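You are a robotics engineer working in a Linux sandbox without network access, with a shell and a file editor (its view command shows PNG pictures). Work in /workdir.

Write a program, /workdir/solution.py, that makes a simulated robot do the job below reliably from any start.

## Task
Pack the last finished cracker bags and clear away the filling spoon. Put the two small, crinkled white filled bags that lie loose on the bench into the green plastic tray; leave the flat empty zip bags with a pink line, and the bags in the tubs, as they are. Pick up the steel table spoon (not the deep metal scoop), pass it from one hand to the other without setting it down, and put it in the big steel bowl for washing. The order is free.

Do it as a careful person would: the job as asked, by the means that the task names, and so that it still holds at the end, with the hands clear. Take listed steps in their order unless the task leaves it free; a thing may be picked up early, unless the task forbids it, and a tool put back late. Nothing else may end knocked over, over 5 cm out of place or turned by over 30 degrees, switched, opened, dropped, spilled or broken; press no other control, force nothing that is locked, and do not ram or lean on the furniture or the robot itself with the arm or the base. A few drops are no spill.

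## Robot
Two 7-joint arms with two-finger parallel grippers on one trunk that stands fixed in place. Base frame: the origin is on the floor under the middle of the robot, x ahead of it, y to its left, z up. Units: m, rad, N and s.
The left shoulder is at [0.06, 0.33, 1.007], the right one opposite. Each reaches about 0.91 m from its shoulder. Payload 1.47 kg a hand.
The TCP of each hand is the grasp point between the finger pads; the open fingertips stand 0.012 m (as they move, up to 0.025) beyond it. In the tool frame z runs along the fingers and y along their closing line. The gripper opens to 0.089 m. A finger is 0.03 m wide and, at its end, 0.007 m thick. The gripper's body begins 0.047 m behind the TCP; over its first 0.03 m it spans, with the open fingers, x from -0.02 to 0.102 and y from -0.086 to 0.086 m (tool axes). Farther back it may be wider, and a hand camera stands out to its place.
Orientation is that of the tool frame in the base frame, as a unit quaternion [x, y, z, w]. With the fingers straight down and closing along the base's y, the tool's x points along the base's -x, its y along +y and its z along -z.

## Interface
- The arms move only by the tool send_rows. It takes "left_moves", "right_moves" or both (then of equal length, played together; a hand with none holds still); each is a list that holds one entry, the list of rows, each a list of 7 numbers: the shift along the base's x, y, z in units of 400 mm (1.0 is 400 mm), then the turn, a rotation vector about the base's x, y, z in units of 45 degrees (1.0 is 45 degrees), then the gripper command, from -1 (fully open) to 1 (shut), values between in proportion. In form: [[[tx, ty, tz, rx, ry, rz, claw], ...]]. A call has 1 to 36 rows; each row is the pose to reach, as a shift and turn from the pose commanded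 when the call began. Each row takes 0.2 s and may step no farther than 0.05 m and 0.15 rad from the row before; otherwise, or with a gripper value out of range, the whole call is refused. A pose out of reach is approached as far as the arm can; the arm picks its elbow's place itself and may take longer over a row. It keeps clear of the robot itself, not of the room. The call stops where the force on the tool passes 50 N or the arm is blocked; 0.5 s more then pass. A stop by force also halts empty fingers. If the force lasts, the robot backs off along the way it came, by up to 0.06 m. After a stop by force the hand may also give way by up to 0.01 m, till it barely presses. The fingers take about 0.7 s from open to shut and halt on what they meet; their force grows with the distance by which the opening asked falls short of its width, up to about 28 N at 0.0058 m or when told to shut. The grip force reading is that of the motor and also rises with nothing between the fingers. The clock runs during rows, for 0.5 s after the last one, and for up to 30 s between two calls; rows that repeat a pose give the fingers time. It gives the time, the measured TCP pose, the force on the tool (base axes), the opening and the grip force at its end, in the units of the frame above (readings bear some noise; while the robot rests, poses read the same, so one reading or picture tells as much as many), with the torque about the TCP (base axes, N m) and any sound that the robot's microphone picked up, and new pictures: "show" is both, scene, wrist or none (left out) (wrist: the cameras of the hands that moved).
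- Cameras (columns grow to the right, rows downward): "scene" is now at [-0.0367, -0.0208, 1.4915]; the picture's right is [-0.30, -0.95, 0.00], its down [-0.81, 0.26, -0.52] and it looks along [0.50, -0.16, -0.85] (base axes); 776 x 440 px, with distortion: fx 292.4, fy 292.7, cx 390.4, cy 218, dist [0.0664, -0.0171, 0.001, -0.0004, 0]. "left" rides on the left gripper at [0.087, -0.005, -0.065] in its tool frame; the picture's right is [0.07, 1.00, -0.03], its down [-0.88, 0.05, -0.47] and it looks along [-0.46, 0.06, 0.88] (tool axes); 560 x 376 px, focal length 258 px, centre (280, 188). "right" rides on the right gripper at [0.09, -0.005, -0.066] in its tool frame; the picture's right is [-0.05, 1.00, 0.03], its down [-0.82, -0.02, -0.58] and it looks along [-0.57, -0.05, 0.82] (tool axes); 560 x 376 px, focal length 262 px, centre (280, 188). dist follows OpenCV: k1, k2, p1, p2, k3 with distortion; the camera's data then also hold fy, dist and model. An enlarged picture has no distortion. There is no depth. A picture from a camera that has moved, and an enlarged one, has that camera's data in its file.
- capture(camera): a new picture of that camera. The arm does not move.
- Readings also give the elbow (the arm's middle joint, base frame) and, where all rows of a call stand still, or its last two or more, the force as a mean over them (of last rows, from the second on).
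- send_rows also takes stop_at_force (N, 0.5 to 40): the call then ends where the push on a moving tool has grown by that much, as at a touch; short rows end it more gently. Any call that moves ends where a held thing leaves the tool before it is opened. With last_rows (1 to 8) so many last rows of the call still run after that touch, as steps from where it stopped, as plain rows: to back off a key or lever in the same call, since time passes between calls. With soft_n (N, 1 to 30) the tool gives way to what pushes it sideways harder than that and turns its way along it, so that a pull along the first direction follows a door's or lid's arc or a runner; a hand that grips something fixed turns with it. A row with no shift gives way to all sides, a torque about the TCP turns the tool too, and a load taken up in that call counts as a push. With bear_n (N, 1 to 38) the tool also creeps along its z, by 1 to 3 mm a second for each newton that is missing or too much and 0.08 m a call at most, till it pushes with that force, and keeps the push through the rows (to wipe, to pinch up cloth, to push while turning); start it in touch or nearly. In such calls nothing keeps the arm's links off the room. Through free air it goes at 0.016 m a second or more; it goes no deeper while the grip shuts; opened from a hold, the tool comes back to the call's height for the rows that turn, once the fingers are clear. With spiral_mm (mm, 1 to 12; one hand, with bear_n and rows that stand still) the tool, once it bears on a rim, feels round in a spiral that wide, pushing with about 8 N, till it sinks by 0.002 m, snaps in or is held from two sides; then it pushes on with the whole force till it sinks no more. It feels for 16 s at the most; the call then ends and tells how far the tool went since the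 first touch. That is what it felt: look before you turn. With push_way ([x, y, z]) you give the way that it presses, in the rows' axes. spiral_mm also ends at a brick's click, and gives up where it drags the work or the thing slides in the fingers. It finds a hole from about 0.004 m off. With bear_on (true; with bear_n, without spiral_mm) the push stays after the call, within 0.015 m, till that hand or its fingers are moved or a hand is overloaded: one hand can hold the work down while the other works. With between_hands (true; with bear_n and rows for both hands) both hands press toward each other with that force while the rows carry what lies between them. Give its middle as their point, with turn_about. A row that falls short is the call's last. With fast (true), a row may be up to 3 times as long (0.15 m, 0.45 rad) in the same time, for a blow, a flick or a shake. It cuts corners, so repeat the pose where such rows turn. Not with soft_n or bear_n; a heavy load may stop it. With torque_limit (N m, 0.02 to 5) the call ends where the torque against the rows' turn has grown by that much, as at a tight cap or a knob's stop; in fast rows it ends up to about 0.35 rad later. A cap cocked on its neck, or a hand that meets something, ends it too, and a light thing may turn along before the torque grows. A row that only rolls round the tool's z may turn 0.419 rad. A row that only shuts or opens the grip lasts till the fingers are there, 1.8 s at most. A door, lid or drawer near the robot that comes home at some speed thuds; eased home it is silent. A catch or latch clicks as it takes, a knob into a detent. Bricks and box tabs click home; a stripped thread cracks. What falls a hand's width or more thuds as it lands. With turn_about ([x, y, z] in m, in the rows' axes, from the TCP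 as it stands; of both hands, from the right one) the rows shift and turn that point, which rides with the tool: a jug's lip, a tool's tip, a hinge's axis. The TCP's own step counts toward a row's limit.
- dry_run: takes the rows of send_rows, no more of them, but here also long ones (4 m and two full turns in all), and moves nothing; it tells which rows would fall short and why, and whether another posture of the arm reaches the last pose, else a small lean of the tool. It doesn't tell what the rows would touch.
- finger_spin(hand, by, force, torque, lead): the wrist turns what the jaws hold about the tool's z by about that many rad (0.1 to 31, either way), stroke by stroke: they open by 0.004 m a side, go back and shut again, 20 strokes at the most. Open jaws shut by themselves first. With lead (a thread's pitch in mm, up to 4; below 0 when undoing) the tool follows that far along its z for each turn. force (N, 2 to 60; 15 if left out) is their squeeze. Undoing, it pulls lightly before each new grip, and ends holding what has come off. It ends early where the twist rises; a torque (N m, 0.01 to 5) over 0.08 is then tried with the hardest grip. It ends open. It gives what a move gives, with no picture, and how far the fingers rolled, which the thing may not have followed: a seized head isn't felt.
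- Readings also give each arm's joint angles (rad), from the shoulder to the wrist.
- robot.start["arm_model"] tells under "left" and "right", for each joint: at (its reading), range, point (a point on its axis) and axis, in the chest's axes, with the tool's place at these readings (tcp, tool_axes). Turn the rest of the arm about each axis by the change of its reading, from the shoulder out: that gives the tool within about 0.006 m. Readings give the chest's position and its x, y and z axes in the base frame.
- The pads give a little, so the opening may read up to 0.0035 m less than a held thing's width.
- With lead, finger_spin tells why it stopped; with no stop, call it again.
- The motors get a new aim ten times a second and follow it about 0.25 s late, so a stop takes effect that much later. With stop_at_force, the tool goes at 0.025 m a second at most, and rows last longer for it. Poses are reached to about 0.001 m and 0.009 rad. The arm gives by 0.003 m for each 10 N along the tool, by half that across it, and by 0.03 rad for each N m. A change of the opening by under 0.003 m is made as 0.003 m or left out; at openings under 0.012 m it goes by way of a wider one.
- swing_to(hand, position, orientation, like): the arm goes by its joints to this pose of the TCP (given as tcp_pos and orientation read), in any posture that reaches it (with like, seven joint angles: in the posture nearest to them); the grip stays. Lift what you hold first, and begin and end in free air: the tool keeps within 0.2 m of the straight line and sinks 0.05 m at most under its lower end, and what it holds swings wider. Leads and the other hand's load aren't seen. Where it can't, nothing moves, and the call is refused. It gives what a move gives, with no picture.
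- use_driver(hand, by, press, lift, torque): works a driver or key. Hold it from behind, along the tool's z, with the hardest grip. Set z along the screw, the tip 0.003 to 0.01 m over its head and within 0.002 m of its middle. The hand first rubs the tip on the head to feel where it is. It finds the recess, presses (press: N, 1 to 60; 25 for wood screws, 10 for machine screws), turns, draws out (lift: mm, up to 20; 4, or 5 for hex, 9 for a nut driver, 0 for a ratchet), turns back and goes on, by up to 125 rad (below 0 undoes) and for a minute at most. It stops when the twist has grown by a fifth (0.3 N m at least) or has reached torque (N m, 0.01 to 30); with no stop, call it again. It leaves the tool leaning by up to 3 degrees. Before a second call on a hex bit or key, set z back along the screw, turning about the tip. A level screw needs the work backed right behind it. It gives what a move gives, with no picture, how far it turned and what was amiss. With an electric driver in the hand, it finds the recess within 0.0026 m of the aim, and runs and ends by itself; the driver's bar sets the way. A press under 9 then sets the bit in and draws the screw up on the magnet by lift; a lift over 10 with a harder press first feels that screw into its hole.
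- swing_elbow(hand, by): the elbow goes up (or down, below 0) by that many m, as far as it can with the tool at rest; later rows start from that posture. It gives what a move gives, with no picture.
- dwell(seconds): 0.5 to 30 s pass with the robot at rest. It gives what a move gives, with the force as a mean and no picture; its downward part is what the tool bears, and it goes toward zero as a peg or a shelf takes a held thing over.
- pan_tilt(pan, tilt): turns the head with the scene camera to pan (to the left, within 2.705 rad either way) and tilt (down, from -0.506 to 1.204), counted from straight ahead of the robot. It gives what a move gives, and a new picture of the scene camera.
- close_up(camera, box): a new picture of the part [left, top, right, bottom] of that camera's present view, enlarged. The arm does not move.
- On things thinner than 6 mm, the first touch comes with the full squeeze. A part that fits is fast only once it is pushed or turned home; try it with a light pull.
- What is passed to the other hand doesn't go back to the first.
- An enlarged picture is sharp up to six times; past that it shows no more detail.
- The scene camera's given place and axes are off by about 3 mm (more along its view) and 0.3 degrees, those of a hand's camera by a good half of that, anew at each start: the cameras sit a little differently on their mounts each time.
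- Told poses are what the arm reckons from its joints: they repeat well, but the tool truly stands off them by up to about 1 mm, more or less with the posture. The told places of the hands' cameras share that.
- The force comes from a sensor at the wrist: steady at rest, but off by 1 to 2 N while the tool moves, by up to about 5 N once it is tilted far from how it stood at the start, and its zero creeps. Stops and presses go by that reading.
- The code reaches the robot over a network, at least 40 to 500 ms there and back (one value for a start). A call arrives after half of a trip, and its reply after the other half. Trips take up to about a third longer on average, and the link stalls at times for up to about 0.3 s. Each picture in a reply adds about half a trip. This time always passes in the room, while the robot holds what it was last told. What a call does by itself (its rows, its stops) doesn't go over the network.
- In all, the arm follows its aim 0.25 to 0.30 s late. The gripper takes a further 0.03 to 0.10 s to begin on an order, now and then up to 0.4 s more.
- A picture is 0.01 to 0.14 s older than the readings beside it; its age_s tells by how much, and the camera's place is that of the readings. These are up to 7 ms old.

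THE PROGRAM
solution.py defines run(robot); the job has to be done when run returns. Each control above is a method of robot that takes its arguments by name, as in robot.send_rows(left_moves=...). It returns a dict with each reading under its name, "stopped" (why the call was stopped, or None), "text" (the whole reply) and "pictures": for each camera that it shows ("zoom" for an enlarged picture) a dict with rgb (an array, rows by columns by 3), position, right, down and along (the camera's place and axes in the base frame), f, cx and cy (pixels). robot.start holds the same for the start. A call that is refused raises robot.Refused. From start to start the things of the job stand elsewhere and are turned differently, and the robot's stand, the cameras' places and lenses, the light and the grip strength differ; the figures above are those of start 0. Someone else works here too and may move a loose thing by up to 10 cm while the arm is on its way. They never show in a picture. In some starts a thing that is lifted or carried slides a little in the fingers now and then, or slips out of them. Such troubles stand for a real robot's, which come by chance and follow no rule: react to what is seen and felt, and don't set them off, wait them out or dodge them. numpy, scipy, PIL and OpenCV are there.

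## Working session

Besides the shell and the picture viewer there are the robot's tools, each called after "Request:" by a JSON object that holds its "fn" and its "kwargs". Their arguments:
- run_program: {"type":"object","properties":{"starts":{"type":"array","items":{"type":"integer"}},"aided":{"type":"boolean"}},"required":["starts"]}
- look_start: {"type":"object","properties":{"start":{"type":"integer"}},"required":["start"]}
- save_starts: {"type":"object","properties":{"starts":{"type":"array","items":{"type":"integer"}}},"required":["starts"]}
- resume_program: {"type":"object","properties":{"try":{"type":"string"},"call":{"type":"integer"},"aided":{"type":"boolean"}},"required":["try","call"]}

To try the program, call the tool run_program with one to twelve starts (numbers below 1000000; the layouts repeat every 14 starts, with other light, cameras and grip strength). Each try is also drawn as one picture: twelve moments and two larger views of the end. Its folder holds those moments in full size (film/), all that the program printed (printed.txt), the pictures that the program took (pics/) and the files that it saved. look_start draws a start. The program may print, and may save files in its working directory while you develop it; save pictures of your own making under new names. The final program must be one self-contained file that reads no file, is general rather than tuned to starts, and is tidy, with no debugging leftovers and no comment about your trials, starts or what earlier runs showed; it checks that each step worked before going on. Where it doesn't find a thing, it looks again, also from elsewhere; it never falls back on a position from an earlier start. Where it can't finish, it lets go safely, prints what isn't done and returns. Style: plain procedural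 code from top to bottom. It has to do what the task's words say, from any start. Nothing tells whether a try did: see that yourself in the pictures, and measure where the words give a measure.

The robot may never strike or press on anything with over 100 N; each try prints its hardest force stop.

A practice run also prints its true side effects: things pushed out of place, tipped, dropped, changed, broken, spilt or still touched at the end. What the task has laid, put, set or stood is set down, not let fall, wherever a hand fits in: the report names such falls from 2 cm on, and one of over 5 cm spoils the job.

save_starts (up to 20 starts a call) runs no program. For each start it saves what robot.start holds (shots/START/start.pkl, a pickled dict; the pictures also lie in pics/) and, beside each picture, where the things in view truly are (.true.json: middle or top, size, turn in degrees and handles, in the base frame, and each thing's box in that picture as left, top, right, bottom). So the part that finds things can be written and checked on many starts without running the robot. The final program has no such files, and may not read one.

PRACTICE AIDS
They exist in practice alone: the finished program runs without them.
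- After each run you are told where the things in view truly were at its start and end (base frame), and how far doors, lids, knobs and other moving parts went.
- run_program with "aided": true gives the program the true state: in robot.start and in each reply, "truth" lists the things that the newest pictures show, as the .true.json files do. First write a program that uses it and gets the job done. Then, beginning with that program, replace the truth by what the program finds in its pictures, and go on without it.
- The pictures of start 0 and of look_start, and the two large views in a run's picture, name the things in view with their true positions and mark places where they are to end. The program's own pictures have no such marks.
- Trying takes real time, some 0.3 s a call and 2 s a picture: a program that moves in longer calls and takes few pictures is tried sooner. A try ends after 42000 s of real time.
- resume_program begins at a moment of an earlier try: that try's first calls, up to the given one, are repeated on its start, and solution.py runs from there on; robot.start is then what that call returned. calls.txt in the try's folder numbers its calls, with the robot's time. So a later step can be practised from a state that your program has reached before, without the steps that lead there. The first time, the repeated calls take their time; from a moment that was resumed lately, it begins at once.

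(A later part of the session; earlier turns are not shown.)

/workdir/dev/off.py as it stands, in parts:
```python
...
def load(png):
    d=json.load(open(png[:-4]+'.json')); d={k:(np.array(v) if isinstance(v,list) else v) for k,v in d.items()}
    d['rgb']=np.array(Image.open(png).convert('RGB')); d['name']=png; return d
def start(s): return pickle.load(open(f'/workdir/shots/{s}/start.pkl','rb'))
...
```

```bash
cd /workdir; cat runs/004_start0/printed.txt | cut -c1-400 | head -60; ls runs/004_start0 runs/004_start0/pics; cat runs/005_start10/printed.txt | cut -c1-300 | head -50; python -c "
import pickle
st=pickle.load(open('shots/0/start.pkl','rb'))
print(st.keys()); print(st['text'][:1500]); print({k:(v if k!='rgb' else v.shape) for k,v in st['pictures']['left'].items()})
print({k:(v if k!='rgb' else v.shape) for k,v in st['pictures']['scene'].items()})
"
```

```text
left go [0.36 0.25 1.15] way 0 ik 0.0 2.55 err [-0.0001  0.0002 -0.0002] 0.007 stop  F [-0.2, -0.8, -0.1] w 0.0889 
      q [1.035, -0.625, -0.485, 1.983, -0.274, 1.719, -2.55] pred [ 1.05 -0.63 -0.49  1.98 -0.28  1.72 -2.55]
right go [ 0.438 -0.179  0.95 ] way 1 ik 0.0 2.32 err [0.0005 0.0006 0.0001] 0.004 stop  F [0.1, -0.1, 0.3] w 0.0889 
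      q [0.405, -0.188, -0.021, 2.293, -0.009, 1.035, 0.616] pred [ 0.44 -0.19 -0.06  2.29 -0.01  1.04  0.62]
right grip 0.035 -> 0.0347 0.1 F [0.0, -0.4, -0.3] None
right go [ 0.438 -0.179  0.8  ] way 0 ik 0.0 0.61 err [-0.0003 -0.0001 -0.0004] 0.003 stop  F [0.2, -0.1, 0.4] w 0.0347 
      q [0.394, 0.098, -0.014, 2.475, 0.002, 0.571, 0.609] pred [ 0.4   0.1  -0.02  2.47  0.    0.57  0.6 ]
right go [ 0.438 -0.179  0.75 ] way 0 ik 0.0 0.61 err [ 0.0002 -0.0003  0.0006] 0.003 stop  F [-0.1, -0.2, 0.1] w 0.0347 
      q [0.391, 0.241, -0.01, 2.482, 0.005, 0.419, 0.604] pred [ 0.39  0.24 -0.01  2.48  0.01  0.42  0.6 ]
right grip 0.0 -> 0.007 27.8 F [-0.1, 0.2, -0.3] None
right go [ 0.438 -0.179  0.8  ] way 0 ik 0.0 0.61 err [-0.0003 -0.0002 -0.0003] 0.002 stop  F [0.1, -0.3, -0.5] w 0.007 
      q [0.391, 0.098, -0.01, 2.475, 0.002, 0.569, 0.609] pred [ 0.39  0.1  -0.01  2.47  0.    0.57  0.61]
[{'name': 'spoon', 'centre': [0.427, -0.177, 0.781], 'size': [0.189, 0.039, 0.018], 'yaw': -13.0, 'tilt': 2, 'foot_top_z': [0.771, 0.79], 'handles': [[0.401, -0.171, 0.78]]}]
right go [ 0.38 -0.1   0.95] way 0 ik 0.0 0.83 err [-0.0002  0.0008  0.0004] 0.002 stop  F [0.1, -0.1, -0.5] w 0.007 
      q [0.572, -0.232, 0.051, 2.334, 0.014, 1.038, 0.843] pred [ 0.51 -0.23  0.11  2.34  0.03  1.04  0.83]
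right go [ 0.36 -0.05  1.  ] way 0 ik 0.0 2.55 err [ 0.0009  0.     -0.0004] 0.004 stop  F [-0.3, 0.0, -0.8] w 0.007 
      q [1.478, -0.597, -1.272, 2.71, 1.461, 0.962, -2.559] pred [ 1.49 -0.63 -1.28  2.71  1.44  0.93 -2.55]
   spoon [{'name': 'spoon', 'centre': [0.361, -0.032, 0.989], 'size': [0.189, 0.039, 0.018], 'yaw': 158.0, 'tilt': 90, 'foot_top_z': [0.894, 1.083], 'handles': [[0.361, -0.031, 0.962]]}]
left grip 0.05 -> 0.0499 0.0 F [0.2, -0.3, 0.1] None
left go [0.36 0.15 1.1 ] way 0 ik 0.0 2.48 err [0.0001 0.0002 0.0001] 0.006 stop  F [0.1, 2.1, 0.7] w 0.0499 
      q [1.031, -0.993, -1.038, 2.702, 0.927, 0.97, -1.957] pred [ 1.03 -0.99 -1.04  2.7   0.94  0.98 -1.96]
left go [0.36  0.042 0.935] way 0 ik 0.0 2.7 err [0.0002 0.     0.0003] 0.007 stop  F [0.5, 2.5, 0.8] w 0.0499 
      q [1.81, -1.005, -1.634, 2.693, 1.253, 0.602, -2.69] pred [ 1.81 -0.98 -1.63  2.69  1.28  0.62 -2.7 ]
   spoon [{'name': 'spoon', 'centre': [0.361, -0.032, 0.989], 'size': [0.189, 0.039, 0.018], 'yaw': 142.0, 'tilt': 90, 'foot_top_z': [0.894, 1.083], 'handles': [[0.361, -0.031, 0.962]]}]
left go [ 0.36  -0.038  0.935] way 0 ik 0.0 2.98 err [-0.0008 -0.0003 -0.0002] 0.003 stop  F [0.3, 2.3, 0.9] w 0.0499 
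      q [2.15, -1.131, -1.642, 2.552, 1.6, 0.408, -2.986] pred [ 2.15 -1.13 -1.64  2.55  1.6   0.4  -2.98]
   spoon [{'name': 'spoon', 'centre': [0.361, -0.032, 0.989], 'size': [0.189, 0.039, 0.018], 'yaw': 141.0, 'tilt': 90, 'foot_top_z': [0.894, 1.083], 'handles': [[0.361, -0.031, 0.962]]}]
left grip 0.0 -> 0.0137 25.1 F [1.9, 0.2, 0.7] None
[-2.0, 1.7, -0.5] 0.007
right grip 0.05 -> 0.0499 0.2 F [-0.5, 0.0, -0.2] None
[0.0, 2.3, 0.9] 0.0137
right go [ 0.36 -0.15  1.  ] way 0 ik 0.0 2.49 err [-0.0003  0.     -0.0001] 0.004 stop  F [-0.3, 0.3, -0.3] w 0.0499 
      q [1.126, -0.656, -1.316, 2.731, 1.077, 1.148, -2.389] pred [ 1.13 -0.67 -1.32  2.73  1.07  1.14 -2.38]
   spoon [{'name': 'spoon', 'centre': [0.359, -0.03, 0.989], 'size': [0.189, 0.039, 0.018], 'yaw': 163.0, 'tilt': 90, 'foot_top_z': [0.894, 1.083], 'handles': [[0.359, -0.03, 0.962]]}]
right go [ 0.36 -0.3   1.1 ] way 0 ik 0.0 2.26 err [ 0.0004 -0.0009  0.0004] 0.004 stop  F [-0.5, 0.1, -0.1] w 0.0499 
      q [0.424, -0.606, -0.223, 2.183, -0.126, 1.555, -1.401] pred [ 0.41 -0.61 -0.21  2.19 -0.12  1.55 -1.4 ]
left go [0.39  0.162 1.05 ] way 0 ik 0.0 2.81 err [0.0005 0.0002 0.0006] 0.004 stop  F [0.5, 1.9, 0.4] w 0.0137 
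      q [1.194, -0.923, -1.286, 2.637, 0.881, 0.977, -2.1] pred [ 1.2  -0.93 -1.29  2.64  0.87  0.98 -2.1 ]
left go [0.34  0.162 0.95 ] way 0 ik 0.0 1.98 err [ 0.0005 -0.0005  0.0002] 0.003 stop  F [-0.1, -0.3, -0.3] w 0.0137 
      q [0.351, -0.483, 0.173, 2.541, 0.091, 1.077, 0.461] pred [ 0.35 -0.48  0.17  2.54  0.09  1.08  0.46]
   spoon [{'name': 'spoon', 'centre': [0.393, 0.161, 0.958], 'size': [0.189, 0.039, 0.018], 'yaw': 0.0, 'tilt': 179, 'foot_top_z': [0.949, 0.967], 'handles': [[0.367, 0.161, 0.959]]}]
left go [0.34  0.162 0.85 ] way 0 ik 0.0 0.47 err [ 0.0001  0.0001 -0.0011] 0.007 stop  F [-0.3, -0.3, -0.4] w 0.0137 
      q [0.342, -0.291, 0.204, 2.707, 0.091, 0.728, 0.468] pred [ 0.35 -0.3   0.2   2.71  0.09  0.72  0.47]
left go [0.34  0.162 0.76 ] way 0 ik 0.0 0.55 err [-0.0002 -0.0002  0.005 ] 0.003 stop stopped in row 9 (left hand): the force on the tool changed by as much F [-0.1, -0.1, -0.3] w 0.0137 
      q [0.314, -0.007, 0.229, 2.763, 0.0, 0.386, 0.545] pred [ 0.31  0.01  0.22  2.76 -0.01  0.36  0.55]
   spoon [{'name': 'spoon', 'centre': [0.392, 0.161, 0.774], 'size': [0.189, 0.039, 0.018], 'yaw': 0.0, 'tilt': 179, 'foot_top_z': [0.764, 0.784], 'handles': [[0.366, 0.161, 0.774]]}]
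left grip 0.035 -> 0.0347 0.1 F [2.6, 0.4, 2.5] None
left go [0.34  0.162 1.   ] way 0 ik 0.0 0.5 err [-0.0013  0.0007 -0.001 ] 0.003 stop  F [0.0, -0.4, -0.3] w 0.0347 
      q [0.332, -0.529, 0.175, 2.431, 0.094, 1.234, 0.452] pred [ 0.33 -0.52  0.18  2.42  0.09  1.23  0.45]
   spoon [{'name': 'spoon', 'centre': [0.388, 0.16, 0.769], 'size': [0.189, 0.039, 0.018], 'yaw': 2.0, 'tilt': 177, 'foot_top_z': [0.757, 0.781], 'handles': [[0.361, 0.16, 0.768]]}]
runs/004_start0:
calls.txt
film
film.png
pics
printed.txt
solution.py

runs/004_start0/pics:
000_left.json
000_left.png
000_right.json
000_right.png
000_scene.json
000_scene.png
002_right.json
002_right.png
005_right.json
005_right.png
006_right.json
006_right.png
007_right.json
007_right.png
009_right.json
009_right.png
011_right.json
011_right.png
013_scene.json
013_scene.png
014_zoom.json
014_zoom.png
018_left.json
018_left.png
019_scene.json
019_scene.png
020_zoom.json
020_zoom.png
021_left.json
021_left.png
022_scene.json
022_scene.png
023_zoom.json
023_zoom.png
024_left.json
024_left.png
026_right.json
026_right.png
028_scene.json
028_scene.png
029_zoom.json
029_zoom.png
033_left.json
033_left.png
034_scene.json
034_scene.png
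035_zoom.json
035_zoom.png
036_left.json
036_left.png
037_left.json
037_left.png
039_scene.json
039_scene.png
040_zoom.json
040_zoom.png
041_left.json
041_left.png
042_left.json
042_left.png
043_scene.json
043_scene.png
044_zoom.json
044_zoom.png
left go [0.25 0.78 1.12] way 1 ik 0.0 2.92 err [ 0.     -0.0007  0.0006] 0.001 stop  F [-0.4, -0.1, -0.1] w 0.0887 
      q [-1.007, 0.054, -0.169, 1.538, 0.009, 1.55, -2.92] pred [-1.12  0.05 -0.05  1.54  0.    1.55 -2.92]
[{'name': 'green tray', 'top': [0.581, 0.376, 0.733], 'size': [0.317, 0.217], 'yaw': -41.0}, {'name': 'fresh cracker bag', 'centre': [0.368, 0.693, 0.739], 'size': [0.062, 0.092, 0.02], 'yaw': 72.0, 'tilt': 0, 'foot_top_z': [0.729, 0.749]}, {'name': 'spoon', 'centre': [0.178, 0.83, 0.738], 'size': [
left grip 0.05 -> 0.0499 0.0 F [-0.2, 0.1, 0.0] None
left go [0.355 0.841 1.038] way 0 ik 0.0 2.78 err [-0.0001  0.0009 -0.0005] 0.004 stop  F [-0.5, 0.0, -0.1] w 0.0499 
      q [-0.991, 0.227, -0.065, 1.613, 0.017, 1.103, -1.578] pred [-0.89  0.23 -0.18  1.61  0.05  1.11 -1.6 ]
left go [0.369 0.865 0.901] way 0 ik 0.0 1.59 err [ 0.0006 -0.0002  0.0015] 0.007 stop  F [-0.3, -0.1, 0.3] w 0.0499 
      q [-0.99, 0.417, -0.065, 1.738, 0.038, 0.789, -1.6] pred [-1.    0.42 -0.06  1.74  0.03  0.79 -1.59]
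left go [0.375 0.875 0.842] way 0 ik 0.0 1.6 err [-0.0005 -0.0002 -0.0009] 0.003 stop  F [-0.2, 0.1, 0.2] w 0.0499 
      q [-0.993, 0.543, -0.061, 1.733, 0.049, 0.672, -1.599] pred [-0.99  0.54 -0.06  1.74  0.05  0.67 -1.6 ]
[-0.16, 0.12, 0.0] [0.0, -0.03, -0.01]
left grip 0.02 -> 0.0201 0.1 F [-0.2, 0.3, 0.1] None
left grip 0.0 -> 0.0149 28.0 F [-1.6, 0.9, 0.8] None
[{'name': 'steel mixing bowl', 'centre': [0.438, 0.981, 0.792], 'size': [0.26, 0.256, 0.125], 'yaw': -28.0, 'tilt': 1, 'foot_top_z': [0.728, 0.857]}] [{'name': 'mixing bowl', 'top': [0.438, 0.981, 0.734], 'size': [0.089, 0.089], 'yaw': -28.0}]
left go [0.375 0.875 0.882] way 0 ik 0.0 1.6 err [ 0.0001 -0.0008 -0.0006] 0.01 stop  F [-0.1, 0.0, -3.4] w 0.0149 
      q [-0.991, 0.485, -0.063, 1.696, 0.04, 0.771, -1.604] pred [-0.99  0.48 -0.07  1.7   0.04  0.76 -1.6 ]
[{'name': 'steel mixing bowl', 'centre': [0.441, 0.978, 0.83], 'size': [0.26, 0.256, 0.125], 'yaw': -29.0, 'tilt': 2, 'foot_top_z': [0.762, 0.898]}] [{'name': 'mixing bowl', 'top': [0.439, 0.978, 0.772], 'size': [0.089, 0.089], 'yaw': -29.0}]
[-0.18, -0.08, -3.49] [-0.31, 0.19, -0.01] 0.0149
left go [0.22  0.66  0.922] way 0 ik 0.0 1.62 err [-0.0001  0.0004 -0.0006] 0.002 stop  F [0.0, 0.4, -3.4] w 0.0149 
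      q [-1.045, -0.433, -0.082, 2.656, -0.03, 0.719, -1.625] pred [-1.03 -0.44 -0.1   2.66 -0.04  0.72 -1.62]
[{'name': 'steel mixing bowl', 'centre': [0.285, 0.765, 0.871], 'size': [0.26, 0.256, 0.125], 'yaw': -29.0, 'tilt': 1, 'foot_top_z': [0.804, 0.938]}] [{'name': 'mixing bowl', 'top': [0.284, 0.765, 0.813], 'size': [0.089, 0.089], 'yaw': -29.0}]
left go [0.25  0.6   0.942] way -1 ik 0.0 2.66 err [-0.0003 -0.0007 -0.0004] 0.007 stop  F [0.1, -0.3, -3.5] w 0.0139 
      q [-1.847, -0.579, 0.675, 2.522, 0.59, 1.211, 2.648] pred [-1.84 -0.58  0.68  2.52  0.58  1.21  2.66]
[{'name': 'steel mixing bowl', 'centre': [0.355, 0.531, 0.886], 'size': [0.26, 0.256, 0.125], 'yaw': -121.0, 'tilt': 2, 'foot_top_z': [0.819, 0.953]}] [{'name': 'mixing bowl', 'top': [0.356, 0.532, 0.828], 'size': [0.089, 0.089], 'yaw': -121.0}]
[0.01, -0.24, -3.38] [0.27, 0.38, 0.02] 0.0139
left go [0.22  0.66  0.922] way 1 ik 0.0 2.53 err [0.0003 0.0004 0.0001] 0.011 stop  F [-0.5, 0.2, -3.2] w 0.0065 
      q [-1.042, -0.438, -0.087, 2.66, -0.03, 0.716, -1.635] pred [-1.05 -0.44 -0.08  2.66 -0.03  0.72 -1.63]
[{'name': 'steel mixing bowl', 'centre': [0.274, 0.749, 0.821], 'size': [0.26, 0.256, 0.125], 'yaw': -30.0, 'tilt': 16, 'foot_top_z': [0.721, 0.922]}] [{'name': 'mixing bowl', 'top': [0.264, 0.737, 0.765], 'size': [0.089, 0.089], 'yaw': -30.0}]
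left go [0.375 0.875 0.882] way 0 ik 0.0 1.63 err [ 0.0001 -0.0001  0.0027] 0.019 stop  F [-1.5, -2.4, 3.3] w 0.0068 
      q [-0.979, 0.471, -0.082, 1.717, 0.066, 0.744, -1.613] pred [-1.    0.48 -0.06  1.7   0.04  0.76 -1.59]
[{'name': 'steel mixing bowl', 'centre': [0.437, 0.975, 0.797], 'size': [0.26, 0.256, 0.125], 'yaw': -30.0, 'tilt': 7, 'foot_top_z': [0.718, 0.876]}] [{'name': 'mixing bowl', 'top': [0.433, 0.969, 0.739], 'size': [0.089, 0.089], 'yaw': -30.0}]
left go [0.375 0.875 0.832] way 0 ik 0.0 1.61 err [-0.0001  0.0008  0.0331] 0.019 stop stopped in row 4 (left hand): the force on the tool changed by as much F [-0.5, 0.4, 1.0] w 0.0077 
      q [-0.976, 0.497, -0.082, 1.738, 0.063, 0.691, -1.609] pred [-0.98  0.56 -0.08  1.74  0.07  0.65 -1.61]
[{'name': 'steel mixing bowl', 'centre': [0.441, 0.983, 0.792], 'size': [0.26, 0.256, 0.125], 'yaw': -30.0, 'tilt': 0, 'foot_top_z': [0.729, 0.855]}] [{'name': 'mixing bowl', 'top': [0.441, 0.982, 0.734], 'size': [0.089, 0.089], 'yaw': -30.0}]
left grip 0.05 -> 0.0499 0.2 F [-0.3, 0.3, 0.1] None
left go [0.36  0.85  0.989] way 0 ik 0.0 1.6 err [-0.0001 -0.0003  0.0002] 0.005 stop  F [-0.3, 0.1, 0.7] w 0.0505 
      q [-0.956, 0.278, -0.101, 1.686, 0.03, 0.979, -1.587] pred [-0.96  0.28 -0.1   1.68  0.03  0.98 -1.59]
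dict_keys(['stopped', 'text', 'time', 'left_tcp_pos', 'left_orientation', 'left_contact_force', 'left_ft_torque', 'left_width', 'left_grasp_force', 'left_joint angles', 'left_elbow', 'right_tcp_pos', 'right_orientation', 'right_contact_force', 'right_ft_torque', 'right_width', 'right_grasp_force', 'right_joint angles', 'right_elbow', 'chest position', 'chest axes', 'head pan, tilt', 'pictures', 'arm_model'])
time: 0.0
left_tcp_pos: [0.3577, 0.1615, 1.1513]
left_orientation: [-0.002, 1.0, -0.001, -0.001]
left_contact_force: [0.0, 0.0, 0.0]
left_ft_torque: [0.0, 0.0, 0.0]
left_width: 0.0889
left_grasp_force: 0.1
left_joint angles: [1.112, -0.469, -0.419, 1.909, -0.183, 1.665, -2.423]
left_elbow: [0.0389, 0.4199, 1.29]
right_tcp_pos: [0.3376, -0.1978, 1.1252]
right_orientation: [0.0, 1.0, 0.0, 0.0]
right_contact_force: [0.0, 0.0, 0.0]
right_ft_torque: [0.0, 0.0, 0.0]
right_width: 0.0889
right_grasp_force: 0.1
right_joint angles: [1.056, -0.618, -0.4, 2.082, -0.227, 1.637, -2.431]
right_elbow: [0.014, -0.4532, 1.274]
chest position: [-0.0, 0.0, 1.0072]
chest axes: [[1.0, 0.0, 0.0], [0.0, 1.0, 0.0], [0.0, 0.0, 1.0]]
head pan, tilt: [-0.309, 1.018]
{'position': array([0.2698, 0.1569, 1.2149]), 'right': array([-0.0759,  0.9966,  0.0315]), 'down': array([0.8836, 0.0526, 0.4653]), 'along': array([ 0.4621,  0.0632, -0.8845]), 'f': 258.4, 'cx': 280.0, 'cy': 188.0, 'age_s': 0.037, 'rgb': (376, 560, 3)}
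{'position': array([-0.0367, -0.0208,  1.4915]), 'right': array([-0.3038, -0.9527,  0.    ]), 'down': array([-0.811 ,  0.2586, -0.5248]), 'along': array([ 0.5   , -0.1594, -0.8512]), 'f': 292.4, 'cx': 390.4, 'cy': 218.0, 'fy': 292.7, 'dist': array([ 0.0664, -0.0171,  0.001 , -0.0004,  0.    ]), 'model': 'radial', 'age_s': 0.032, 'rgb': (440, 776, 3)}
```

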